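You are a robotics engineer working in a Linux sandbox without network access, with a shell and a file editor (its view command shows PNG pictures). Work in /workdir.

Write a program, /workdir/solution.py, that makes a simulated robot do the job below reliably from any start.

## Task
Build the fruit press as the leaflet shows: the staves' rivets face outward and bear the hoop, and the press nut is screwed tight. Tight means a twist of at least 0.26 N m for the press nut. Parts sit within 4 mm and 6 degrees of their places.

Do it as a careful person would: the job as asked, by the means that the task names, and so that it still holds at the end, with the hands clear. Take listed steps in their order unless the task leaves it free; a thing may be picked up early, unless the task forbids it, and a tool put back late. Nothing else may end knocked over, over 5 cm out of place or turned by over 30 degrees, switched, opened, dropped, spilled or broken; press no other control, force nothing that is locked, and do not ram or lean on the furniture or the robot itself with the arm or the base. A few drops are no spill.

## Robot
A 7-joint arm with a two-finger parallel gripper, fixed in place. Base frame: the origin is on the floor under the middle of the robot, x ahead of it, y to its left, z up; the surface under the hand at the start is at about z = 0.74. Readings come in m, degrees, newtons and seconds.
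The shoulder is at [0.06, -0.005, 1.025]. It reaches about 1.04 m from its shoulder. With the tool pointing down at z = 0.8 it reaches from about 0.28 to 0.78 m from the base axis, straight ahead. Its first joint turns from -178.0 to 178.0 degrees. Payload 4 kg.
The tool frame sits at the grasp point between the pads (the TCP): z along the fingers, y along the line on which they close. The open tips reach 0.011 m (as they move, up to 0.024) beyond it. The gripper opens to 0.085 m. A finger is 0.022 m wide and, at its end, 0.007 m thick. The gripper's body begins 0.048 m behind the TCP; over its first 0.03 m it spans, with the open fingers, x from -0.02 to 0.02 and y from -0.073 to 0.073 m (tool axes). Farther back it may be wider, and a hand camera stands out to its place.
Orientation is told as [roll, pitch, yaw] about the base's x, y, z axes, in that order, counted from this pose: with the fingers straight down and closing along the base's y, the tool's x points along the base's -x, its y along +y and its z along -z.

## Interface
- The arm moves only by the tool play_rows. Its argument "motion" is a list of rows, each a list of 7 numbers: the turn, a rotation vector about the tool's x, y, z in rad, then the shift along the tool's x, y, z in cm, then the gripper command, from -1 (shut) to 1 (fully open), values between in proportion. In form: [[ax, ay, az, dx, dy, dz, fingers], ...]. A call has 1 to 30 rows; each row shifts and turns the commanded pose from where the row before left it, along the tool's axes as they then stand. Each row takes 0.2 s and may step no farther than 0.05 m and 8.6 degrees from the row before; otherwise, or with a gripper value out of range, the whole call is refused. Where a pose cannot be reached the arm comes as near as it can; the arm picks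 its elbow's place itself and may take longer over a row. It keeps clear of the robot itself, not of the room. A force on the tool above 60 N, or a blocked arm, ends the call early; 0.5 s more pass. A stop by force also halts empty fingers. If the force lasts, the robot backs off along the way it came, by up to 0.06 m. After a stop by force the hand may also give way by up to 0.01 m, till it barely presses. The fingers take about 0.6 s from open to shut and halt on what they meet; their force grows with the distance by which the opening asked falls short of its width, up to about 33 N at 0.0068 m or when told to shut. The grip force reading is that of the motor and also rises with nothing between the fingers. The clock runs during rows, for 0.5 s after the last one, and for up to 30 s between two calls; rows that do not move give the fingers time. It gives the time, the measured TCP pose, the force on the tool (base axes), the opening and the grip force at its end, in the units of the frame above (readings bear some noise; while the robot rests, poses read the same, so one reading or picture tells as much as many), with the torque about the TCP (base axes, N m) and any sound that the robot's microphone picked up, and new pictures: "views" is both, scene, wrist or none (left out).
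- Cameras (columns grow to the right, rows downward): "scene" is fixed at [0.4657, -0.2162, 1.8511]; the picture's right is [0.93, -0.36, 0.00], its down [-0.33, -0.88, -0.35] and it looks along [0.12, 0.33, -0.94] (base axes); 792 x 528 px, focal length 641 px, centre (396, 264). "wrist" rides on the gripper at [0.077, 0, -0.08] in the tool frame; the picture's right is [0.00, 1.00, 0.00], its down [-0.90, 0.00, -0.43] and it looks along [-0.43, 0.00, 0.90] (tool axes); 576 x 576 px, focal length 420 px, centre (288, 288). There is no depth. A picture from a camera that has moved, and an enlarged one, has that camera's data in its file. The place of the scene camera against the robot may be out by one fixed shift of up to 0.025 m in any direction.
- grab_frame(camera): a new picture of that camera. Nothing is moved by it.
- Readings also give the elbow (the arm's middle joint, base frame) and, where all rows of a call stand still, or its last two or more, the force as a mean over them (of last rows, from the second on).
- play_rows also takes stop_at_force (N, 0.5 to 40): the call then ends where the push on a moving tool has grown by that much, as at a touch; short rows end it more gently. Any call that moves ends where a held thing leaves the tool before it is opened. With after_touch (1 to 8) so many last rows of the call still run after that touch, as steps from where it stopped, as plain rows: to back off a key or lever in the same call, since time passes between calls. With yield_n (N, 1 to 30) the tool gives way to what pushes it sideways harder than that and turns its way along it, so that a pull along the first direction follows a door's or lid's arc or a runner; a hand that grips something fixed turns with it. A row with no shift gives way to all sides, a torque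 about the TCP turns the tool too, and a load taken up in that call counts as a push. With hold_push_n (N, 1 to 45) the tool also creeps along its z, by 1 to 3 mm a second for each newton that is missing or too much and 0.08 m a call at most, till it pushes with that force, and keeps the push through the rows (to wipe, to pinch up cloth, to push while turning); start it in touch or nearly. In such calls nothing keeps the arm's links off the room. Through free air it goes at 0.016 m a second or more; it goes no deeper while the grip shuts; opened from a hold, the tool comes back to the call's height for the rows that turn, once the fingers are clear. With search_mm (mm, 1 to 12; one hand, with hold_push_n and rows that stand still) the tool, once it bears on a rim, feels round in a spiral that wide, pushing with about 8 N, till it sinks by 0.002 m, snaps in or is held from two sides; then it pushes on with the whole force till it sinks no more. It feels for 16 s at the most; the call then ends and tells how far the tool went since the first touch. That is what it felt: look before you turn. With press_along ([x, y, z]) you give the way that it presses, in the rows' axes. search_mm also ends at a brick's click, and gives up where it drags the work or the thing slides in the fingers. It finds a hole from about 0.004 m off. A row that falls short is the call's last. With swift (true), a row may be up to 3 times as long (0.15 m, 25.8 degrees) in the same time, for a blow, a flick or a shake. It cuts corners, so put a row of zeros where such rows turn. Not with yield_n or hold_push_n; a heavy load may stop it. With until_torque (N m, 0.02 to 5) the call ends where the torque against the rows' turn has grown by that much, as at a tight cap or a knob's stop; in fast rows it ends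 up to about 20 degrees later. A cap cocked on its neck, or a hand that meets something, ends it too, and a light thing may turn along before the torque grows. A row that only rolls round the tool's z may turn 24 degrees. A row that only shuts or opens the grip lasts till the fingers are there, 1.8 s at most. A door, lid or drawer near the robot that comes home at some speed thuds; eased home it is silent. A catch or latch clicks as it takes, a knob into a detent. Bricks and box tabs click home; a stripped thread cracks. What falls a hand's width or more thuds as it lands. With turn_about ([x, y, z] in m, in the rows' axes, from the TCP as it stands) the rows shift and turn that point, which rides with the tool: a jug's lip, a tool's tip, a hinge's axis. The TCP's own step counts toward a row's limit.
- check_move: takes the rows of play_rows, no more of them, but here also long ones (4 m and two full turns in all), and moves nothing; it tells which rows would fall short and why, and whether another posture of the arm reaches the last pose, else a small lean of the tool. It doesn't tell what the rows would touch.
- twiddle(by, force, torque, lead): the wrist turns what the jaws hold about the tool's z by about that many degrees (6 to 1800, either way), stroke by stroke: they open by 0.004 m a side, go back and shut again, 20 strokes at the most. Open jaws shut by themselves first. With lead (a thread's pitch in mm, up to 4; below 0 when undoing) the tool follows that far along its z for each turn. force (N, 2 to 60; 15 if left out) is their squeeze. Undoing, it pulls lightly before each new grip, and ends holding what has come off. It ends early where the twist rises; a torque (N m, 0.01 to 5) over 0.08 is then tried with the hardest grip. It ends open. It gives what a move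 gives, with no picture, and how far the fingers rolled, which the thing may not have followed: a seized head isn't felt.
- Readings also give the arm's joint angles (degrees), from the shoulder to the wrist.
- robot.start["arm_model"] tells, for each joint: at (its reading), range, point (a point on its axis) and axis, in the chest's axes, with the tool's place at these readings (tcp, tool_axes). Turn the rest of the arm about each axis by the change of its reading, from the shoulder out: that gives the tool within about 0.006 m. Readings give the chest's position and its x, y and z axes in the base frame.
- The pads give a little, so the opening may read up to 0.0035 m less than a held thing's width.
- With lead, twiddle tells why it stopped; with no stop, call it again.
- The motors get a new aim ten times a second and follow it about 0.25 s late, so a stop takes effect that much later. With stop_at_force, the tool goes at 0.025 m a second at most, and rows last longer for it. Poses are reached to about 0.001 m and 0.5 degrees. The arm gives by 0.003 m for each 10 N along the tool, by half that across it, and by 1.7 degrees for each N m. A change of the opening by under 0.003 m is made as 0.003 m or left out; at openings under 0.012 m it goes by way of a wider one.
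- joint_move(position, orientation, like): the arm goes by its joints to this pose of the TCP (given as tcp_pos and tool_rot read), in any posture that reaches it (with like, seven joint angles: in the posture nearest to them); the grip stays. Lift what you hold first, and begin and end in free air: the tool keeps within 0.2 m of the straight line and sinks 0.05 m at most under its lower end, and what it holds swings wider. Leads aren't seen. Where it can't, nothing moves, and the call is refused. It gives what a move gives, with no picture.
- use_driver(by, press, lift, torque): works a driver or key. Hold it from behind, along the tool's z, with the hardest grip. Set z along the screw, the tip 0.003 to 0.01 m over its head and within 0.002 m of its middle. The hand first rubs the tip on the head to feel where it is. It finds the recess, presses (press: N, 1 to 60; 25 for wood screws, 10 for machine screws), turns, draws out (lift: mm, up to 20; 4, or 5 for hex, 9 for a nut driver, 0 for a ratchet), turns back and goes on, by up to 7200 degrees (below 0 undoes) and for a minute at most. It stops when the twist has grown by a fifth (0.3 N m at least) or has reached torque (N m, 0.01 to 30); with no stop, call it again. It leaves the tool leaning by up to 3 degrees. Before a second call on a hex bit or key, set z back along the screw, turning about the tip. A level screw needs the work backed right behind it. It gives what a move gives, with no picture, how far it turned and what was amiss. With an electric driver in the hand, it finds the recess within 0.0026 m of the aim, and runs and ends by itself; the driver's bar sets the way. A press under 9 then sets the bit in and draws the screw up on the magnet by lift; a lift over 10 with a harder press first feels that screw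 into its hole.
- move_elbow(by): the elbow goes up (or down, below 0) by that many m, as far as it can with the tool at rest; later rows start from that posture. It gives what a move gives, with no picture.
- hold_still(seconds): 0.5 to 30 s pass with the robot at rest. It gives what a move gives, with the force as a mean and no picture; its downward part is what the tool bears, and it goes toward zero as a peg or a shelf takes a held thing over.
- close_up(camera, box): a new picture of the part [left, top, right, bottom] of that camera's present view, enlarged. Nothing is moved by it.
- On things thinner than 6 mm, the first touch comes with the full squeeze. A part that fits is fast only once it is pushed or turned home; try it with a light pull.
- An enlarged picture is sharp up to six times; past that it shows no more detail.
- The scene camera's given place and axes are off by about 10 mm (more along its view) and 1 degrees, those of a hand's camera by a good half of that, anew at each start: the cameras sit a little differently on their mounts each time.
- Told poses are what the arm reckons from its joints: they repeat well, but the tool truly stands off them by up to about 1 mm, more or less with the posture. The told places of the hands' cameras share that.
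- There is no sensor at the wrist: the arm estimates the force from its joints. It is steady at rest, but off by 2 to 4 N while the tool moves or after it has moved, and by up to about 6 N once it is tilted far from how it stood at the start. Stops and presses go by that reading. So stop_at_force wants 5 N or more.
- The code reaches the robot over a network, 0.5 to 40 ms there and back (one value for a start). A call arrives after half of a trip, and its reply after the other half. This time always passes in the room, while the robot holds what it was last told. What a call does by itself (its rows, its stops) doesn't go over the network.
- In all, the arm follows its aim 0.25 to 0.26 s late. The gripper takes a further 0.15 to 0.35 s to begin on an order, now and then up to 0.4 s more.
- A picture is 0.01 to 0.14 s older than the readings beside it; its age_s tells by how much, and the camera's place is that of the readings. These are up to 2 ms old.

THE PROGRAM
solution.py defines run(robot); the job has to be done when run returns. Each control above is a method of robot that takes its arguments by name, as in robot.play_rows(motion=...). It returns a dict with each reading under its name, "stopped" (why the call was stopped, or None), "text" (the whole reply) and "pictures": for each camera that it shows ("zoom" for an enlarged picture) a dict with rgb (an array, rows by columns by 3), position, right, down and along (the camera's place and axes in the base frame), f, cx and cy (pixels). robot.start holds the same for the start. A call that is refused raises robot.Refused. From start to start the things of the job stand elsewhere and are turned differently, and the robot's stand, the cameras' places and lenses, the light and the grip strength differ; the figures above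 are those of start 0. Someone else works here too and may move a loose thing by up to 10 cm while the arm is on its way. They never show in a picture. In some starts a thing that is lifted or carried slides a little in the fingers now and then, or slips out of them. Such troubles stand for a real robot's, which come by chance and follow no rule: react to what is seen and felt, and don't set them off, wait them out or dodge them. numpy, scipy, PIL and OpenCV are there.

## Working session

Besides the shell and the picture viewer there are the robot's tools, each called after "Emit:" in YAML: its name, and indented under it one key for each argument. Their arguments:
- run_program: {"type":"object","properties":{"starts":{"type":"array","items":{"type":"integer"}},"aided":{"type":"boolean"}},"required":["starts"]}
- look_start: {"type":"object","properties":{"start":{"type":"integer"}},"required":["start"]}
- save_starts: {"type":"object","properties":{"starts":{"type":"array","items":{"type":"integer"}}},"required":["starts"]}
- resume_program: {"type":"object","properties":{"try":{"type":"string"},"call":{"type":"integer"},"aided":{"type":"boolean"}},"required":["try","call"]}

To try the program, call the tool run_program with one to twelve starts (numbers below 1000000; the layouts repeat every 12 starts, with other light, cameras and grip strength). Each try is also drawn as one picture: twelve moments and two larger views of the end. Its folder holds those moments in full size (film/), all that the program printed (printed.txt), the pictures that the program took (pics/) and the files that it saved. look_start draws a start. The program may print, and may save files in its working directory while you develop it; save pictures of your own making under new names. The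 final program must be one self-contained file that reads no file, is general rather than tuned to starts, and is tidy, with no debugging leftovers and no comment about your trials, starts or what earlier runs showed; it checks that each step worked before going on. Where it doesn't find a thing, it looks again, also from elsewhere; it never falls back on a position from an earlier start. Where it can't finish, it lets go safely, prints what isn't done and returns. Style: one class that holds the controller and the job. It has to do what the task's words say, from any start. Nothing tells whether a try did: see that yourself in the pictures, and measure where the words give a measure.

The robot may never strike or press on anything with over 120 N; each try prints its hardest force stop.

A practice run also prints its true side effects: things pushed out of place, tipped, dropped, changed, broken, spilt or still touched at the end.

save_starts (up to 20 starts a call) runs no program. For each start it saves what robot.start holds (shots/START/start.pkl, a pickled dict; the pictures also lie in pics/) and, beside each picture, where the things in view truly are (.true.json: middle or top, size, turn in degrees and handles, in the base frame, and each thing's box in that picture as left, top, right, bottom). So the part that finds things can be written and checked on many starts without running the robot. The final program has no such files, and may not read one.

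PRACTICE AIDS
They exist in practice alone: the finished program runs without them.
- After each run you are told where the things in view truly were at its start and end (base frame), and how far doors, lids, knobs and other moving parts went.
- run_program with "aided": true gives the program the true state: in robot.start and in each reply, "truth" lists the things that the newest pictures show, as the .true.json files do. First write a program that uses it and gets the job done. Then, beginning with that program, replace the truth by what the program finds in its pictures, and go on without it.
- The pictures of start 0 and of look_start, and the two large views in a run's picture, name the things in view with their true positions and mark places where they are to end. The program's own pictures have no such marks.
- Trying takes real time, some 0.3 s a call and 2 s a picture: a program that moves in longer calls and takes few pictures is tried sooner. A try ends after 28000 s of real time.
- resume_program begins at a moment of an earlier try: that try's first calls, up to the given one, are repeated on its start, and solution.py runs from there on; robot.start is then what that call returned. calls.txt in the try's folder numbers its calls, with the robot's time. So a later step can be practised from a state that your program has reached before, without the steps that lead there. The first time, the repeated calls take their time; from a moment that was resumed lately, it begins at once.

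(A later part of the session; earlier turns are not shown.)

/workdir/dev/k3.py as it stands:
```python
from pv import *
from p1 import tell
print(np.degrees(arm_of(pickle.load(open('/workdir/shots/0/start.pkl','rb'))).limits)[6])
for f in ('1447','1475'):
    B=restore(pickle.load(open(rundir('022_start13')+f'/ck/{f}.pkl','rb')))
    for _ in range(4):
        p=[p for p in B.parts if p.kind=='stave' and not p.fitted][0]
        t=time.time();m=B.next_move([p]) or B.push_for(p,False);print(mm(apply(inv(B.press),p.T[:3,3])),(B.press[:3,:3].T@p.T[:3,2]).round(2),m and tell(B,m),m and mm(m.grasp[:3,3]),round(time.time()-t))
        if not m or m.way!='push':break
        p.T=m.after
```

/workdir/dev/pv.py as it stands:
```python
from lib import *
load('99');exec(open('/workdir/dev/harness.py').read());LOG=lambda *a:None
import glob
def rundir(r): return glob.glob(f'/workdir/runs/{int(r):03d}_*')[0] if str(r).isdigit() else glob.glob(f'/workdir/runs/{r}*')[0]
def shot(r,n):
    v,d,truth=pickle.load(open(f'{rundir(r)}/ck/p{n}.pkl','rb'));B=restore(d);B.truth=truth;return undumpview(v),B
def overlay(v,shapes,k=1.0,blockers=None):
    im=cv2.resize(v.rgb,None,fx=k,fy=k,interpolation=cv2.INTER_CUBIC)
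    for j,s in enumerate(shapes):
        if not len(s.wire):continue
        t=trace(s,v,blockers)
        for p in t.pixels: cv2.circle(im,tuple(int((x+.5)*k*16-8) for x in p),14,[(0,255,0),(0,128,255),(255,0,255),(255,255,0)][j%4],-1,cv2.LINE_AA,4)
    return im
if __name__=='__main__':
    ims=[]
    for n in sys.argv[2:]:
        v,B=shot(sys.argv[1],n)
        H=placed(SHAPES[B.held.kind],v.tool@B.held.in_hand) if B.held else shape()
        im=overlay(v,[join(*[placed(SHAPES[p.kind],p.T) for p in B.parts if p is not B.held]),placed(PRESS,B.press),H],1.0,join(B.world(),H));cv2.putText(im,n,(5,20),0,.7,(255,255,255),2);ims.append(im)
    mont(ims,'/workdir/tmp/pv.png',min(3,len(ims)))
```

```bash
cd /workdir; cat src/55_plan.py
```

```text
    # ------------------------------------------------------------ planning

    def headroom(self, kind, T, cloud):
        """How far a part has to rise from T to be well above what stands close by."""
        skin = apply(T, SHAPES[kind].cloud)
        near = cloud[np.abs(cloud[:, :2] - T[:2, 3]).max(1) < 0.15]
        close = np.isfinite(cKDTree(skin[::3, :2]).query(near[:, :2], distance_upper_bound=0.04)[0])
        return max(0.045, near[close, 2].max(initial=0) + 0.024 - skin[:, 2].min())

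    def site(self, kind, T, cloud, name, cost=0.0, entry=0.0, drop=0.0, lifts=None):
        """A place where a part lies or may be put.

        entry is how far above T the part first meets what guides it, and drop how far below T it comes to rest."""
        far = np.linalg.norm(cloud[:, :2] - T[:2, 3], axis=1)
        cloud = cloud[far < np.interp(cloud[:, 2] - self.press[2, 3], (-0.03, 0.1), (0.2, 0.5))]
        lifts = lifts or [Z * self.headroom(kind, T, cloud)]
        return Record(kind=kind, T=T, name=name, cost=cost, entry=entry, drop=drop, lifts=lifts, cloud=cloud, known={})

    def things_near(self, part, reach):
        return [placed(PRESS, self.press)] + [placed(SHAPES[p.kind], p.T) for p in self.parts if p is not part and apart(p.T, part.T)[0] < reach]

    def source(self, part, T):
        """The site from which a loose part is taken if it lies at T; None if it cannot be lifted there."""
        cloud, first = self.world([part]).cloud, way_out(part.kind, T, self.things_near(part, 0.22 + apart(T, part.T)[0]))
        if first is None:
            return None
        rise = self.headroom(part.kind, shift(*first) @ T, cloud) - 0.012
        return self.site(part.kind, T, cloud, 'source', lifts=[first, first + rise * Z])

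    def vacant(self, part, T, margin):
        """Whether the part could come down to T without touching a loose part."""
        loose = [p for p in self.parts if p is not part and not p.fitted and apart(p.T, T)[0] < 0.3]
        solids = join(*[placed(SHAPES[p.kind], p.T) for p in loose])
        return all(gap_between(part.kind, shift(z=z) @ T, solids) > margin for z in (0, 0.02, 0.04, 0.07, 0.1))

    def seats(self, kind):
        """The places of a kind of part in the press; those of the blocks follow the plate's pegs."""
        base = self.press
        for plate in (p for p in self.parts if p.kind == 'plate' and p.fitted and kind == 'block'):
            base = pose((*plate.T[:2, 3], self.press[2, 3])) @ turn(Z, heading(plate.T[:3, 0]))
        return seats_of(kind, base)

    def goal_sites(self, part):
        """The free places of a part in the press, in each way that it may be turned there."""
        kind, cloud, sites = part.kind, self.world([part]).cloud, []
        taken = [p.T[:3, 3] for p in self.parts if p.fitted and p.kind == kind and p is not part]
        for T in self.seats(kind):
            others = np.linalg.norm(np.reshape(taken, (-1, 3)) - T[:3, 3], axis=1)
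            if others.min(initial=1) > 0.015 and self.vacant(part, T, MM):
                drop, entry = 5 * MM * (kind == 'washer'), (SEATS[kind][1] - SEATS[kind][0]) * MM + underside(kind, T)
                site = self.site(kind, shift(z=drop) @ T @ turn(Z, PLATE_LEAD * (kind == 'plate')), cloud, 'press', entry=entry - drop, drop=drop)
                sites += [Record(**{**vars(site), 'T': site.T @ R, 'cost': 0.3 * (R[2, 2] * part.T[2, 2] < -0.5)}) for R in likenesses(kind)]
        return sites

    def rack_sites(self, part):
        """The free slots of the racks, for a stave with its rivet end up; toward the robot if it could not be seen."""
        cloud, sites = self.world([part]).cloud, []
        for x, y in RACK_SLOTS:
            T = self.press @ shift(x * MM, y * MM, BOARD + 55 * MM)
            if self.vacant(part, T, 6 * MM) and (part is self.held or part.T[2, 2] < 0.9 or apart(part.T, T)[0] > 0.015):
                site = self.site('stave', T, cloud, 'rack', 1.5 * (part.inspected and not part.sure), RACK_TOP - BOARD)
                sites += [site, Record(**{**vars(site), 'T': T @ turn(Z, np.pi), 'cost': 0.0})]
        return sites

    def flat_sites(self, part, attitudes, margin=0.008):
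        """Roomy spots on the bare board or table, in easy reach, for a part in each of the attitudes and turned all round."""
        kind, cloud, sites = part.kind, self.world([part]).cloud, []
        spots = apply(self.press, [(x, y, 0) for x in steps(0.52, 0.02) for y in steps(0.2, 0.02) + 0.06])
        spots[:, 2] = ground(self.press, spots)
        obstacles = cKDTree(cloud[:, :2])
        for R, k in itertools.product(attitudes, range(12)):
            R = turn(Z, k * np.pi / 6) @ R
            outline_points = apply(R, SHAPES[kind].cloud)[::len(SHAPES[kind].cloud) // 30, :2]
            room = obstacles.query(spots[:, None, :2] + outline_points, distance_upper_bound=0.1)[0].min(1)
            awkward = np.abs(np.linalg.norm(spots[:, :2], axis=1) - 0.56) / 0.2 + 3 * np.exp(-room / 0.025) + (spots[:, 2] < self.press[2, 3] + BOARD) * 0.3
            for i in peaks(spots, (room > margin) / (1 + awkward), 0.12, 3):
                sites.append(self.site(kind, pose(spots[i] + Z * (underside(kind, R) + 3 * MM)) @ R, cloud, 'flat', 0.5 * awkward[i], drop=3 * MM))
        return sites

    def rough_costs(self, site, poses):
        """For many grasps at once, a lower bound of what it costs to use them at a site."""
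        tools = site.T @ poses
        leans = np.arccos(np.clip(-tools[:, 2, 2], -1, 1))
        reach = np.linalg.norm(tools[:, :3, 3] - self.arm.lengths[2] * tools[:, :3, 2] - self.arm.shoulder, axis=1)
        return np.where((leans < STEEPEST) & (reach < 0.985 * sum(self.arm.lengths[:2])), site.cost + (leans / rad(65)) ** 2, np.inf)

    def access(self, site, grasp, width):
        """How deep a grasp may go at a site with a wide and with a narrow gap, and what reaching there costs."""
        T = site.T @ grasp
        key = (np.rint(T * 2000).astype(int).tobytes(), width)
        if key not in site.known:
            site.known[key] = self.try_access(site, T, width) or (-1, -1, np.inf)
        return site.known[key]

    def try_access(self, site, T, width):
        span = apply(T, hand_corners(width))
        margin = 0.3 * MM if site.kind == 'washer' else 1.5 * MM
        depth = ((span[:, 2] - ground(self.press, span) - margin) / -T[2, 2]).min()
        local = apply(inv(T), site.cloud)
        heights, local = site.cloud[local[:, 2] > -0.3, 2], local[local[:, 2] > -0.3]
        narrow = min(depth, free_depth(local, width, NARROW_GAP))
        if narrow < DEPTHS[0]:
            return None
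        there = T @ shift(z=min(narrow, 0.015))
        reached = [posture(self.arm, P) for P in (there, there @ shift(z=-STANDOFF), shift(*site.lifts[-1]) @ there)]
        if any(q is None or effort(q, reached[0][0]) > 1.2 for q, _ in reached):
            return None
        _, elbow, wrist = forward(self.arm, reached[0][0])
        forearm = shape(drums=np.r_[(elbow + wrist) / 2, unit(elbow - wrist), self.arm.lengths[1] / 2 + 0.04, 0.06])
        if distances(site.cloud[site.cloud[:, 2] > wrist[2] - 0.08], forearm).min(initial=1) < 0.01:
            return None
        above = local[heights > span[:, 2].min() - 0.03]
        for a, b in zip([np.zeros(3)] + site.lifts, site.lifts):
            for share in spread(0, 1, 0.009 / np.linalg.norm(b - a))[1:]:
                narrow = min(narrow, free_depth(above - (a + share * (b - a)) @ T[:3, :3], width, NARROW_GAP))
        cost = 0.5 * max(strain for _, strain in reached)
        cost += 1.5 * sum(apart(T, P)[1] < rad(12) and (np.abs(apply(inv(T), P[:3, 3])) < (0.01, 0.01, 0.04)).all() for P in self.mishaps)
        if site.entry:
            cost += min(self.blindness(site, T @ shift(z=min(narrow, 0.008)), width) / (0.5 * MM), 6)
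        return min(narrow, free_depth(local, width, WIDE_GAP)), narrow, cost

    def blindness(self, site, tool, width):
        """How far out the wrist camera may be about where the held part's foot is, just before it enters its guide."""
        raised = shift(z=site.entry + 7 * MM)
        tool, T = raised @ tool, raised @ site.T
        view = Record(eye=tool @ self.mount, f=self.focal * 288, centre=np.full(2, 288), size=np.full(2, 576), hand=placed(hand_in_view(width), tool))
        fitted = join(placed(only(RING, 'drums'), self.press), *[placed(only(SHAPES[p.kind], 'boxes'), p.T) for p in self.parts if p.fitted])
        t = trace(placed(only(body_of(site.kind), 'wire', 'rods', 'balls', 'boxes', 'drums'), T), view, fitted)

        def slides(points):
            return np.stack(np.broadcast_arrays(np.cross(tool[:3, 1], points - tool[:3, 3]), tool[:3, 0], tool[:3, 2]), -2)

        J = dot(slides(t.points), ways_across(view, t)[:, None])
        foot = slides(T[:3, 3] - Z * underside(site.kind, T))[:, :2]
        return np.sqrt(np.trace(foot.T @ np.linalg.inv(J.T @ J / (0.5 * MM) ** 2 + np.diag(np.array([0.1, 0.005, 0.005]) ** -2)) @ foot))

    def transfer(self, source, targets, ceiling, onward=None, grasps=None):
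        """The cheapest way, below the ceiling, to take a part from its source to one of the targets with one grasp.

        onward(target) is the cost of going on from there."""
        grasps, later = grasps or grasps_of(source.kind), {}
        least = grasps.costs.min(1)
        bounds = np.array([least + self.rough_costs(source, grasps.poses) + self.rough_costs(t, grasps.poses) for t in targets]).reshape(-1, len(least))
        queue = [(bounds[t, g], 0, t, g) for t, g in zip(*np.nonzero(bounds < ceiling))]
        heapq.heapify(queue)
        while queue:
            cost, stage, t, g = heapq.heappop(queue)
            if cost > ceiling:
                break
            wide, narrow, extra = self.access(source, grasps.poses[g], grasps.widths[g])
            limit = 1.0
            if stage:
                _, limit, more = self.access(targets[t], grasps.poses[g], grasps.widths[g])
                extra += more
            holds = grasps.costs[g] + np.where(DEPTHS <= wide, 0, 0.6) + np.where(DEPTHS <= min(narrow, limit), 0, np.inf)
            depth = DEPTHS[np.argmin(holds)]
            if stage == 3 or (stage == 2 and onward is None):
                return Record(source=source, target=targets[t], grasp=grasps.poses[g] @ shift(z=depth), width=grasps.widths[g],
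                              gap=WIDE_GAP if depth <= wide else NARROW_GAP, cost=cost)
            if stage == 2:
                later[t] = later[t] if t in later else onward(targets[t])
                extra += later[t]
            cost = bounds[t, g] - least[g] + holds.min() + extra
            if cost < ceiling:
                heapq.heappush(queue, (cost, stage + 1, t, g))
        return None

    def upright_sites(self, part):
        """Places where a part can wait, the right way up, for a better grasp."""
        if part.kind == 'stave':
            return self.rack_sites(part)
        return self.flat_sites(part, [UPSIDE_DOWN if part.T[2, 2] < 0 and part.kind not in ONE_WAY_UP else np.eye(4)])

    def lying_sites(self, part):
        return self.flat_sites(part, LYING.get(part.kind, []))

    def onward(self, targets, ceiling, otherwise=np.inf):
        """A function that tells what it costs to go on from a site to the best of the targets."""
        def cost(site):
            move = self.transfer(Record(**{**vars(site), 'T': shift(z=-site.drop) @ site.T, 'cost': 0.0}), targets, ceiling)
            return 0.25 * move.cost if move else otherwise
        return cost

    def at_rest(self, part, T, things):
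        """The pose in which a part that has slid to T comes to lie."""
        if part.kind != 'stave':
            return T
        R = LYING['stave'][int(T[2, 1] < 0)]
        flat = shift(*T[:2, 3], ground(self.press, T[:3, 3]) + underside('stave', R)) @ turn(Z, heading(T[:3, 2]) - heading(R[:3, 2])) @ R
        return flat if min(gap_between('stave', flat, s) for s in things) > -MM else T

    def pushes(self, part):
        """The pushes that nothing is in the way of, as the way, the offset, the length and the poses before and after its last stretch."""
        things, lying = self.things_near(part, 0.35), abs(part.T[2, 2]) < 0.7
        length = heading(part.T[:3, 2 if lying else 0])
        end = {'stave': 0.044, 'drain tube': 0.032}.get(part.kind, 0) * lying
        straight = [(k, 0) for k in range(4)] + [(k, side * end) for k in (1, 3) for side in (-1, 1) if end]
        for lines in (straight, [(k + 0.5, 0) for k in range(4)]):
            for far, (k, offset) in itertools.product((0.008, 0.016, 0.03, 0.05, 0.075, 0.11, 0.16), lines):
                way = bearing(length + k * np.pi / 2)
                poses = [pushed(part.T, way, offset, d) for d in spread(0, 1.1 * far + 2 * MM, 7 * MM)]
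                on_table = apply(inv(self.press), poses[-1][:3, 3])[1] > TABLE_FRONT + 0.03
                if on_table and (far < 0.06 or not offset) and passable(part.kind, part.T, things, poses, 0):
                    yield way, offset, 1.05 * far + MM, [self.at_rest(part, T, things) for T in (pushed(part.T, way, offset, far), poses[-1])]

    def push_for(self, part, promising=True):
        """A push along the ground after which a part can be grasped; if not promising, any long one that leaves it in reach."""
        cloud = self.world([part]).cloud
        spots = self.flat_sites(part, LYING['stave'] if part.kind == 'stave' else [pose(axes=part.T[:3, :3])])

        def graspable(T):
            site = self.source(part, T)
            return site and (self.transfer(site, spots, 5.0) or self.transfer(site, spots, 4.0, grasps=rough_grasps(part.kind, T, NARROW_GRASP)))

        for way, offset, far, afters in self.pushes(part):
            if not promising and (far < 0.03 or np.hypot(*afters[1][:2, 3]) > max(np.hypot(*part.T[:2, 3]) + 0.015, 0.7)):
                continue
            site = self.site(part.kind, part.T, cloud, 'push', lifts=[way * (far + RUN_UP)])
            for tool in pushing_poses(part.kind, part.T, afters[1], way, offset):
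                _, depth, cost = self.try_access(site, tool, 0.0) or (-1, -1, np.inf)
                if depth >= 0 and cost < 1.5:
                    if not promising or all(map(graspable, afters)):
                        return Record(part=part, grasp=inv(part.T) @ tool, slide=site.lifts[0], after=afters[0], way='push')
                    break
        return None

    def rough_move(self, part, widest):
        """A move that takes a part as it lies to a roomy spot."""
        source = self.source(part, part.T)
        spots, onward = self.flat_sites(part, [pose(axes=part.T[:3, :3])], 0.02), self.onward(self.upright_sites(part), 4.0, 1.5)
        move = source and self.transfer(source, spots, 12.0, onward, rough_grasps(part.kind, part.T, widest))
        return move and Record(**vars(move), part=part, way='rough')

    def next_move(self, parts, their_turn=True):
        """The best move that brings one of the parts nearer to its place, or into it if it is their turn; None if there is none."""
        options = []
        for part in sorted(parts, key=lambda p: (p.setbacks // 2, not guided(p.kind, inv(self.press) @ p.T), -p.T[2, 3])):
            source = self.source(part, part.T)
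            sites = [functools.cache(functools.partial(f, part)) for f in (self.goal_sites, self.upright_sites, self.lying_sites)]
            options += [(part, source, sites)] if source else []
        for stages in (((0, 4.0), (1, 4.5)), ((2, 5.5),), ((0, 8.0), (1, 8.0), (2, 9.0))):
            for (part, source, sites), (stage, ceiling) in itertools.product(options, stages):
                onward = self.onward(sites[stage - 1](), stages[0][1] - 1.5 * (len(stages) < 2)) if stage else None
                move = (stage or (part.sure and their_turn)) and self.transfer(source, sites[stage](), ceiling, onward)
                if move:
                    return Record(**vars(move), part=part, way='firm')
        resorts = (lambda p: self.rough_move(p, NARROW_GRASP if p.kind == 'stave' else FULL_OPENING), self.push_for,
                   lambda p: self.rough_move(p, FULL_OPENING))
        return next(filter(None, (resort(part) for resort in resorts for part in parts)), None)

    def refuge(self):
        """The best site at which the held part can be left with the grasp as it is, from a little height if need be."""
        part, grasp = self.held, inv(self.held.in_hand)
        known = self.upright_sites(part) + self.lying_sites(part) if part.firm else []
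        flat = self.flat_sites(part, [pose(axes=part.T[:3, :3])], 0.02)
        raised = [[Record(**{**vars(s), 'T': shift(z=z) @ s.T, 'drop': s.drop + z}) for s in flat] for z in (0, 0.01, 0.025)]
        for sites in [known] + raised:
            costs = [self.grasp_cost(site, grasp, self.reading['width']) for site in sites]
            if min(costs, default=np.inf) < np.inf:
                return sites[np.argmin(costs)]
        raise RuntimeError(f'there is nowhere to put the {part.kind} down')

    def grasp_cost(self, site, grasp, width):
        """What it costs to be at a site with a grasp that is no longer free to choose."""
        cost = self.rough_costs(site, grasp[None])[0]
        _, depth, more = self.access(site, grasp, width) if cost < np.inf else (-1, -1, 0)
        return cost + more if depth > -1.5 * MM else np.inf
```

```bash
cd /workdir; cat src/60_act.py src/70_job.py
```

```text
    # ------------------------------------------------------------ handling

    def in_place(self, part):
        """Whether a part sits in one of its places in the press; till it is tight, the nut's place is anywhere on the thread."""
        if part.kind == 'press nut':
            local = inv(self.press) @ part.T
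            highest = TIGHT_NUT if self.tight else SEATS[part.kind][0] * MM
            return guided(part.kind, local) and TIGHT_NUT - 4 * MM < local[2, 3] < highest + 4 * MM
        return part.sure and any(apart(part.T, T)[0] < 3.2 * MM and min(apart(part.T, T @ R)[1] for R in likenesses(part.kind, 120)) < rad(5.3)
                                 for T in self.seats(part.kind))

    def strayings(self, part):
        """Poses to which a part may have strayed by itself: a stave leans in its slot, the nut slips round in the fingers."""
        if part.views or abs(part.T[2, 2]) < 0.98:
            return []
        if part.kind == 'stave':
            foot = shift(z=-0.047 * np.sign(part.T[2, 2]))
            return [part.T @ foot @ turn(X, angle) @ inv(foot) for angle in rad(steps(2.6 if self.in_press(part) else 8, 1.3))]
        return [part.T @ turn(Z, angle) for angle in rad(np.arange(0, 180, 4)) if part.kind == 'press nut']

    def in_press(self, part):
        return np.linalg.norm((part.T - self.press)[:2, 3]) < 0.07

    def confirm(self, part, view, least_credit=0.36):
        """Fits a part to a close view; raises if it is not where it was known to be."""
        blockers = self.world([part])
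        give = (0.05,) * 3 + (0.002,) * 3 if part.views else (0.006, 0.006, 0.02) + ((3e-4, 3e-4, 6e-4) if self.in_press(part) else (8e-4, 8e-4, 2e-4))

        def settled(start):
            T, _ = fit(body_of(part.kind), start, [view] + part.views, (2, 1.2, 0.8), blockers, give)
            return edge_credit(part.kind, T, [view], blockers), T

        best = settled(part.T)
        if best[0] < 0.7:
            best = max([best] + [(credit_there - 0.04, T) for credit_there, T in map(settled, self.strayings(part))], key=lambda pair: pair[0])
        part.credit, T = best
        if part.credit < least_credit:
            self.lose(part)
            raise RuntimeError(f'the {part.kind} is not where it was')
        part.T = T
        if part.kind == 'stave':
            read_rivet(part, [view], blockers)

    def measure_hold(self, view):
        """Finds how the held part sits between the fingers, where it may have slid or turned."""
        part, back, pivot = self.held, inv(view.tool), shift(z=0.012)
        own = Record(**{**vars(view), 'eye': self.mount, 'hand': placed(view.hand, back)})
        blockers = placed(only(self.world(), 'boxes', 'drums'), back)
        s = placed(body_of(part.kind), inv(pivot) @ part.in_hand)

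        def settled(start, trust):
            T, _ = fit(s, start, [own], (2, 1.2, 0.8, 0.6), blockers, (0.002, 0.012, 0.002, 0.0008, 0.0001, 0.0008), 1e-6)
            T = T @ inv(pivot) @ part.in_hand
            alike = likeness('wood', [own], apply(T, CORES['stave'])[None], blockers, 1)[0] if part.kind == 'stave' else 1
            return edge_credit(part.kind, T, [own], blockers, trust) * min(1, 0.3 + 0.8 * alike), T

        slides, best = twist_grid(ry=rad(steps(14, 2)), x=steps(0.015, 0.0015), z=steps(0.015, 0.0015)), settled(pivot, 0.7)
        needed = best[0] + 0.06
        for start in [pivot @ turn(Y, angle) for angle in rad([0, -30, 30]) if needed < 0.82]:
            scores = rate(s, start, [own], slides, 1.0 * MM, blockers)
            for i in peaks(slides * (0, 0.05, 0, 1, 0, 1), scores, 4 * MM, 6):
                credit_there, T = settled(nudged(start, slides[i]), 0.2)
                worth = credit_there - 5 * np.linalg.norm(slides[i, 3:])
                needed, best = (worth, (credit_there, T)) if worth > needed else (needed, best)
        part.credit, part.in_hand = best

    def check_grip(self):
        """Raises if the held part has left the fingers."""
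        part = self.held
        part.T = self.tool @ part.in_hand
        if self.reading['width'] < max(part.width - 5 * MM, 0.4 * part.width):
            self.lose(part)
            raise RuntimeError(f'the {part.kind} has slipped out of the fingers')

    def withdraw(self):
        """Draws the open hand back along its axis."""
        self.inch(self.tool @ shift(z=-0.02), 0.007)
        self.glide(self.aim @ shift(z=0.02 - STANDOFF))

    def close_in(self, T):
        """Slides the open fingers gently up to a grasp; returns whether they got there."""
        self.inch(T @ shift(z=-0.03), 0.02)
        if self.inch(T @ shift(z=-0.008), 0.005, 8) or self.inch(T @ shift(z=-0.008), 0.002, 6):
            self.inch(T, 0.002, 6)
        return (inv(T) @ self.tool)[2, 3] > -3 * MM

    def take(self, move):
        """Closes the fingers on a part; returns False if a close look shows that the move has to be planned anew."""
        part, planned, sure = move.part, move.part.T @ move.grasp, move.part.sure
        self.set_opening(move.width + 2 * move.gap)
        self.travel(planned @ shift(z=-STANDOFF))
        self.confirm(part, self.snap())
        T = part.T @ move.grasp
        if apart(T, planned)[0] > 2.5 * MM or apart(T, planned)[1] > rad(10) or sure > part.sure:
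            return False
        if not self.close_in(T):
            self.withdraw()
            self.lose(part)
            raise RuntimeError(f'the fingers met something on their way to the {part.kind}')
        off = twist_between(np.eye(4), inv(T) @ self.tool)
        self.grip(0)
        part.firm = move.way == 'firm'
        if not max(1.5 * MM, part.firm * (move.width - 4.5 * MM)) < self.reading['width'] < move.width + 2.5 * MM:
            self.grip(move.width + 2 * move.gap)
            self.withdraw()
            self.lose(part)
            raise RuntimeError(f'the fingers did not close on the {part.kind} as they should')
        self.held, self.reviewed = part, self.reviewed and part.kind not in ('stave', 'press nut')
        part.views, part.fitted, part.width = [], False, move.width if part.firm else 8 * MM
        part.in_hand = inv(move.grasp @ nudged(np.eye(4), off * (0, 1, 0, 1, 0, 1)))
        return True

    def lift(self, source):
        start = self.tool
        for lift, step, force in zip(source.lifts, (0.004, 0.012), (20, None)):
            self.inch(shift(*lift) @ start, step, force)
            self.check_grip()

    def sight(self, site, view):
        """The site's pose as the view shows it, going by the socket, slot, pegs or spindle that is to take the part."""
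        held, on_pegs = self.held, (self.held.kind, site.name) == ('block', 'press')
        guides = join(placed(PRESS, self.press), *[placed(SHAPES[p.kind], p.T) for p in self.parts if p.fitted])
        if on_pegs:
            guides.wire = join(*[placed(SHAPES[p.kind], p.T) for p in self.parts if p.fitted and p.kind in ('plate', 'block')]).wire
        mouth = site.T[:3, 3] + Z * (site.entry - underside(held.kind, site.T))
        guides.wire = guides.wire[np.linalg.norm(guides.wire[:, :3] - mouth, axis=1) < 0.11]
        blockers = join(placed(SHAPES[held.kind], view.tool @ held.in_hand), *[placed(SHAPES[p.kind], p.T) for p in self.parts if not p.fitted and p is not held])
        give = (1e-5, 1e-5, 0.01 if on_pegs else 1e-5, 0.0004, 0.0004, 0.0001)
        return fit(placed(guides, shift(*-mouth)), shift(*mouth), [view], (1.5, 1.0, 0.7), blockers, give, 1e-6)[0] @ shift(*-mouth) @ site.T

    def bring(self, T, height, step, force=None):
        """Moves the held part to this height above the pose T; returns the height at which it then is."""
        self.inch(shift(z=height) @ T @ inv(self.held.in_hand), step, force)
        self.check_grip()
        return self.held.T[2, 3] - T[2, 3]

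    def insert(self, site):
        """Lowers the held part into its socket or slot or onto its spindle or pegs, feeling round if it does not go in."""
        toward = unit((self.tool @ self.mount)[:3, 2] * (1, 1, 0) + 1e-6 * X)
        self.bring(site.T, site.entry + 0.022, 0.015)
        for along, across in PROBES:
            self.bring(site.T, site.entry + 0.007, 0.005, 8)
            view = self.snap()
            self.measure_hold(view)
            T = shift(*(along * toward + across * np.cross(Z, toward)) * MM) @ self.sight(site, view)
            inside = max(site.entry - 0.009, 0.002)
            legs = ((site.entry + 0.0045, 0.002), (site.entry + 0.002, 0.002), (inside, 0.001))
            if all(self.bring(T, height, step, 6) < height + 2.5 * MM for height, step in legs):
                break
        else:
            return False
        T = shift(*(self.held.T[:3, 3] - T[:3, 3]) * (0.5, 0.5, 0)) @ T
        for force in (10, 14, 18):
            if self.held.T[2, 3] - T[2, 3] > 0.007:
                self.bring(T, 0.004, 0.005, force)
        return -5.5 * MM < self.bring(T, -0.007 - site.drop, 0.001, 7) + site.drop < 3.5 * MM + site.drop

    def lay(self, site):
        """Lowers the held part onto the bare board or table; returns whether it got there."""
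        self.bring(site.T, 0.03, 0.012, None if self.held.firm else 8)
        self.bring(site.T, 0.006, 0.005, 8)
        return self.bring(site.T, -0.007, 0.0015, 5) < (2 * MM if self.held.firm else 0.02)

    def release(self):
        part, self.held = self.held, None
        self.grip(self.reading['width'] + 2 * NARROW_GAP + 2 * MM)
        self.withdraw()
        return part

    def put(self, site):
        """Carries the held part to a site and leaves it there; raises, still holding it, if it does not go in."""
        part, hover = self.held, shift(*site.lifts[-1]) @ site.T
        self.travel(hover @ inv(part.in_hand))
        self.check_grip()
        if part.firm:
            self.measure_hold(self.snap())
            part.firm = part.credit > 0.52
        hand = join(hand_at(self.reading['width']), hand_at(self.reading['width'] + 2 * NARROW_GAP))
        way_down = [shift(z=z) @ site.T @ inv(part.in_hand) for z in spread(0, site.lifts[-1][2], 0.01)]
        if (site.entry and not part.firm) or not all(self.reachable(T, hand, site.cloud, 0) for T in way_down):
            raise RuntimeError(f'the {part.kind} has slid too far in the fingers')
        if not (self.insert(site) if site.entry else self.lay(site)):
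            self.mishaps.append(site.T @ inv(part.in_hand))
            self.bring(hover, 0, 0.008)
            raise RuntimeError(f'the {part.kind} does not go in')
        part.T = shift(z=-site.drop) @ site.T
        self.release()
        if part.firm:
            self.confirm(part, self.snap(), 0.36 if site.name == 'press' else 0.56)
            part.fitted = self.in_place(part)
        else:
            self.lose(part)

    def push(self, move):
        """Slides a part along the ground with the shut fingertips."""
        part, planned = move.part, move.part.T @ move.grasp
        self.set_opening(0)
        self.travel(planned @ shift(z=-STANDOFF))
        before = part.T
        self.confirm(part, self.snap())
        if apart(before, part.T)[0] > 2.5 * MM:
            return
        arrived = self.close_in(shift(*(part.T - before)[:3, 3]) @ planned)
        if arrived:
            self.inch(shift(*move.slide) @ self.tool, 0.003, 11)
            self.inch(shift(*-RUN_UP * unit(move.slide)) @ self.tool, 0.002)
            part.T = move.after
        self.withdraw()
        self.lose(part)
        if not arrived:
            raise RuntimeError(f'the fingers met something beside the {part.kind}')

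    def make(self, move):
        """Carries out a move; a grasp that leads to trouble, or round in circles, is noted to be shunned."""
        part = move.part
        tool, part.moves, part.inspected = part.T @ move.grasp, part.moves + 1, False
        self.mishaps.append(tool)
        try:
            if move.way == 'push':
                self.push(move)
            elif self.take(move):
                self.lift(move.source)
                self.put(move.target)
        except RuntimeError:
            part.setbacks += 1
            raise
        if part.moves < 6:
            self.mishaps.pop()

    def nut_grasp(self, nut):
        """The upright grasp across the nut's bar from which the wrist can turn clockwise the farthest."""
        grasps = [turn(Z, angle) @ pose(0.016 * Z, DOWN) for angle in (0, np.pi)]
        rolls = [-np.inf if q is None else q[6] for q, _ in (posture(self.arm, nut.T @ grasp) for grasp in grasps)]
        return Record(part=nut, grasp=grasps[np.argmax(rolls)], width=32 * MM, gap=WIDE_GAP, way='firm')

    def wrist_room(self):
        """How far the wrist can still turn clockwise."""
        return rad(self.reading['joint angles'][6] - 2) - self.arm.limits[6, 0]

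    def wind(self, angle, rows, **options):
        """Turns the held nut clockwise; returns whether it went all the way."""
        start = self.tool
        self.play([self.aim @ turn(Z, angle * (k + 1) / rows) for k in range(rows)], free=False, **options)
        return apart(start @ turn(Z, angle), self.tool)[1] < rad(4) and self.wrist_room() > 0

    def screw(self, nut):
        """Gives the nut up to half a turn, and notes when it has become tight."""
        nut.T = pose((*self.press[:2, 3], max(nut.T[2, 3], self.press[2, 3] + TIGHT_NUT))) @ turn(Z, heading(nut.T[:3, 0]))
        if not self.take(self.nut_grasp(nut)):
            return
        if not self.wind(np.clip(self.wrist_room() - rad(8), 0.5, np.pi), 30, hold_push_n=8, until_torque=0.55):
            for _ in range(30):
                self.settle()
                self.tight = self.reading['moment'][2] > TIGHT_TWIST
                if self.tight or not self.wind(rad(3), 2):
                    break
        self.check_grip()
        self.release()
        nut.fitted = True

    # ------------------------------------------------------------ the job

    def count_fitted(self, kind):
        return sum(p.fitted and p.kind == kind for p in self.parts)

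    def due(self):
        """The kind of part whose turn it is; None once all are fitted."""
        return next((kind for kind, count in COUNTS.items() if self.count_fitted(kind) < count), None)

    def search(self, part):
        """Looks for a part round the place where it was last, ever farther out."""
        part.searches += 1
        if part.searches > 2:
            return self.survey()
        place = part.T[:3, 3]
        self.look_round(np.r_[place[:2], min(place[2], ground(self.press, place) + 0.04)], 0.03 + 0.08 * part.searches, 3 + 3 * part.searches)

    def make_room(self, parts):
        """A move that takes another loose part out of the way of these, or of the press."""
        spots = np.array([p.T[:3, 3] for p in parts] + [self.press[:3, 3]])
        others = [(np.linalg.norm(spots - p.T[:3, 3], axis=1).min(), i) for i, p in enumerate(self.parts) if not p.fitted and not any(p is q for q in parts)]
        return next(filter(None, (self.next_move([self.parts[i]], False) for far, i in sorted(others) if far < 0.16)), None)

    def review(self):
        """Looks at the press from all sides and checks afresh what can be seen of the parts in it."""
        fitted = [p for p in self.parts if p.fitted]
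        staves = np.array([p.T for p in fitted if p.kind == 'stave'])
        heads = np.array([apply(T, RIVET + 4 * MM * Y) for T in staves])
        poses = self.choose_views(heads, [heads.mean(0)], 0.32, 5, (20, 35, 50), self.world(), faces=staves[:, :3, 1])
        views = [self.snap() for _ in self.visit(poses)]
        self.reviewed = True
        for part in fitted:
            known = self.world([part])
            part.T, _ = fit(body_of(part.kind), part.T, views, (2, 1.2, 0.8), known, (0.02,) * 3 + (0.001,) * 3)
            part.credit = edge_credit(part.kind, part.T, views, known, 0.7)
            if part.kind == 'stave':
                read_rivet(part, views, known)
            part.fitted = self.in_place(part)
            if part.credit < 0.3:
                self.lose(part)

    def advance(self):
        """Does the next thing that brings the job on; returns False if there is nothing more to do, or nothing that could."""
        kind = self.due()
        loose = [p for p in self.parts if p.kind == kind and not p.fitted]
        sought = [p for p in self.missing if p.searches < (3 if loose or p.kind != kind else 5)]
        doubtful = [p for p in loose if not p.sure and not p.inspected and abs(p.T[2, 2]) > 0.98]
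        if self.held:
            self.put(self.refuge())
        elif not self.reviewed and (kind == 'hoop' or self.tight):
            self.review()
        elif self.tight:
            return False
        elif kind is None:
            self.screw(next(p for p in self.parts if p.kind == 'press nut'))
        elif sought:
            self.search(sought[0])
        elif doubtful:
            self.inspect(doubtful[0])
        elif loose and (move := self.next_move(loose) or self.make_room(loose) or self.push_for(loose[0], False)):
            self.make(move)
        elif self.fresh_looks:
            self.fresh_looks -= 1
            self.located = self.located or self.locate_press()
            if self.located:
                self.survey()
        else:
            return False
        return True

    def let_go(self):
        """Lowers whatever is still held till it rests on something, leaves it there, and draws the hand back."""
        self.inch(shift(z=-0.3) @ self.tool, 0.005, 8)
        self.release()

    def build(self):
        """Fits the parts in the leaflet's order and tightens the nut, going on after whatever goes wrong."""
        for step in range(MOST_STEPS + 3):
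            try:
                if (step >= MOST_STEPS and not self.held) or not self.advance():
                    break
            except Exception as trouble:
                print('Setback:', trouble)
        if self.held:
            self.let_go()
        undone = [f'{kind} not in place' for kind, count in COUNTS.items() if self.count_fitted(kind) < count]
        undone += ['press nut not tight'] * (not self.tight)
        print('Not done: ' + ', '.join(undone) if undone else 'The press is built and its nut is tight.')


def run(robot):
    PressBuilder(robot).build()
```

```bash
cd /workdir/dev; sed -i 's/^for f in/Dev.checkpoint=lambda *a:None\nfor f in/' k3.py; time python3 k3.py 2>&1 | tail -20; cat p1.py; cat both.sh; cat d5.py
```

```text
[-175.  175.]
[-80.8, 177.0, -57.3] [1.   0.02 0.01] push [36.  1. -0.] l20 [21.8, -25.4, -71.7] 37
[-50.8, 177.5, -57.3] [1.   0.02 0.01] push [36.  1. -0.] l20 [14.3, -29.1, -73.1] 18
[-20.8, 178.0, -57.3] [1.   0.02 0.01] push [36.  1. -0.] l20 [14.3, -29.1, -73.1] 17
[9.2, 178.5, -57.3] [1.   0.02 0.01] push [36.  1. -0.] l20 [14.3, -29.1, -73.1] 16
[-81.0, 179.5, -60.7] [1.   0.   0.08] push [-0. 22. -0.] l20 [28.1, -28.5, 38.2] 4
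[-81.7, 187.9, -60.7] [0.98 0.17 0.08] stave>flat c5.0 w30 g7 l35/34 [-0.0, -25.9, 29.1] 3
from lib import *
load('99')
def offline(s):
    d=pickle.load(open(f'/workdir/data/s{s}.pkl','rb'))
    B=PressBuilder(Record(start=pickle.load(open(f'/workdir/shots/{s}/start.pkl','rb'))))
    B.press,B.mount=d['press'],d['mount'];B.surroundings=shape(cloud=pickle.load(open(f'/workdir/data/b{s}.pkl','rb')))
    B.parts=[Record(**p) for p in pickle.load(open(f'/workdir/data/f{s}.pkl','rb'))]
    return B
def tell(B,m):
    if m.way=='push': return f"push {np.round(m.slide@B.press[:3,:3]*1000)} l{np.degrees(lean(-(m.part.T@m.grasp)[:3,2])):.0f}"
    a,b=m.part.T@m.grasp,m.target.T@m.grasp
    return f"{m.part.kind[:5]}>{m.target.name}{'' if m.way=='firm' else ' ROUGH'} c{m.cost:.1f} w{m.width*1000:.0f} g{m.gap*1000:.0f} l{np.degrees(lean(-a[:3,2])):.0f}/{np.degrees(lean(-b[:3,2])):.0f}"+('S' if m.source.lifts[0][2]<.99*np.linalg.norm(m.source.lifts[0]) else '')
if __name__=='__main__':
  for s in map(int,sys.argv[1:]):
    B=offline(s);out=[];n=0;t0=time.time()
    for kind in COUNTS:
        for _ in range(45):
            todo=[p for p in B.parts if p.kind==kind and not p.fitted]
            if not todo: break
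            t=time.time();m=B.next_move(todo) or B.make_room(todo) or B.push_for(todo[0],False)
            if not m:
                out.append(f'!!!{kind} x{len(todo)} {[(i,round(float(np.hypot(*p.T[:2,3])),2)) for i,p in enumerate(B.parts) if any(p is q for q in todo)]} {time.time()-t:.0f}s')
                for p,T in zip(todo,seats_of(kind,B.press)):p.T=T;p.fitted=True
                break
            n+=1
            if m.way!='firm' or m.cost>4 or time.time()-t>9: out.append(f"#{[p is m.part for p in B.parts].index(True)} "+tell(B,m)+f' {time.time()-t:.0f}s')
            if m.way=='push': m.part.T=m.after;continue
            m.part.T=m.target.T;m.part.fitted=m.target.name=='press';m.part.sure=True
            if m.target.name=='flat':
                T=m.part.T
                if m.way=='rough' and kind=='stave':
                    R=LYING['stave'][int(T[2,1]<0)];R=turn(Z,heading(T[:3,2])-heading(R[:3,2]))@R
                    m.part.T=pose((*T[:2,3],ground(B.press,T[:3,3])+underside(kind,R)))@R
                else: m.part.T=shift(z=-.003)@T
    print(s,n,f'{time.time()-t0:.0f}s',' | '.join(out),flush=True)
export OMP_NUM_THREADS=1 OPENBLAS_NUM_THREADS=1
python3 $1 0 1 2 3 4 5 > ../tmp/o1 2>&1 & python3 $1 6 7 8 9 10 11 > ../tmp/o2 2>&1; wait; cat ../tmp/o1 ../tmp/o2
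from lib import *
load('50')
for s in map(int,sys.argv[1:]):
    d=dataset(s);W=placed(PRESS,d.press);grey=board_tint(d.views,d.press)
    for v in d.views:v.grey=grey
    t=time.time();F=detect(d.views,d.press,W,COUNTS,apply(d.press,(0,.06,0)),(.62,.28));out=[]
    sc=make_view(d.scene,camera_pose(d.scene));sc.grey=board_tint([sc],d.press);back=backdrop(d.views+[sc],d.press)
    pickle.dump([{k:v for k,v in vars(p).items() if k!='views'} for p in F],open(f'/workdir/data/f{s}.pkl','wb'));pickle.dump(back.cloud,open(f'/workdir/data/b{s}.pkl','wb'))
    tr=truths(d)
    for p in F:
        c=apply(p.T,(0,.003,0)) if p.kind=='stave' else p.T[:3,3]
        e,th=min([(np.linalg.norm(c-c_),th) for k,c_,th in tr if k==p.kind]+[(1,None)],key=lambda x:x[0])
        if p.kind=='stave':
            dt=np.degrees(lean(p.T[:3,2]))-th['tilt']
            out.append(f'{p.credit:.2f}'+('' if p.sure else '?')+('' if e<.0022 and abs(dt)<2.5 else f'!!{e*1000:.0f}/{dt:.0f}'))
        elif e>.0025 and e!=1: out.append(f'{p.kind[:2]}!!{e*1000:.0f}')
    print(s,f'{time.time()-t:.0f}s',len(F),' '.join(out),flush=True)
real	1m35.989s
user	1m35.857s
sys	0m0.148s
```

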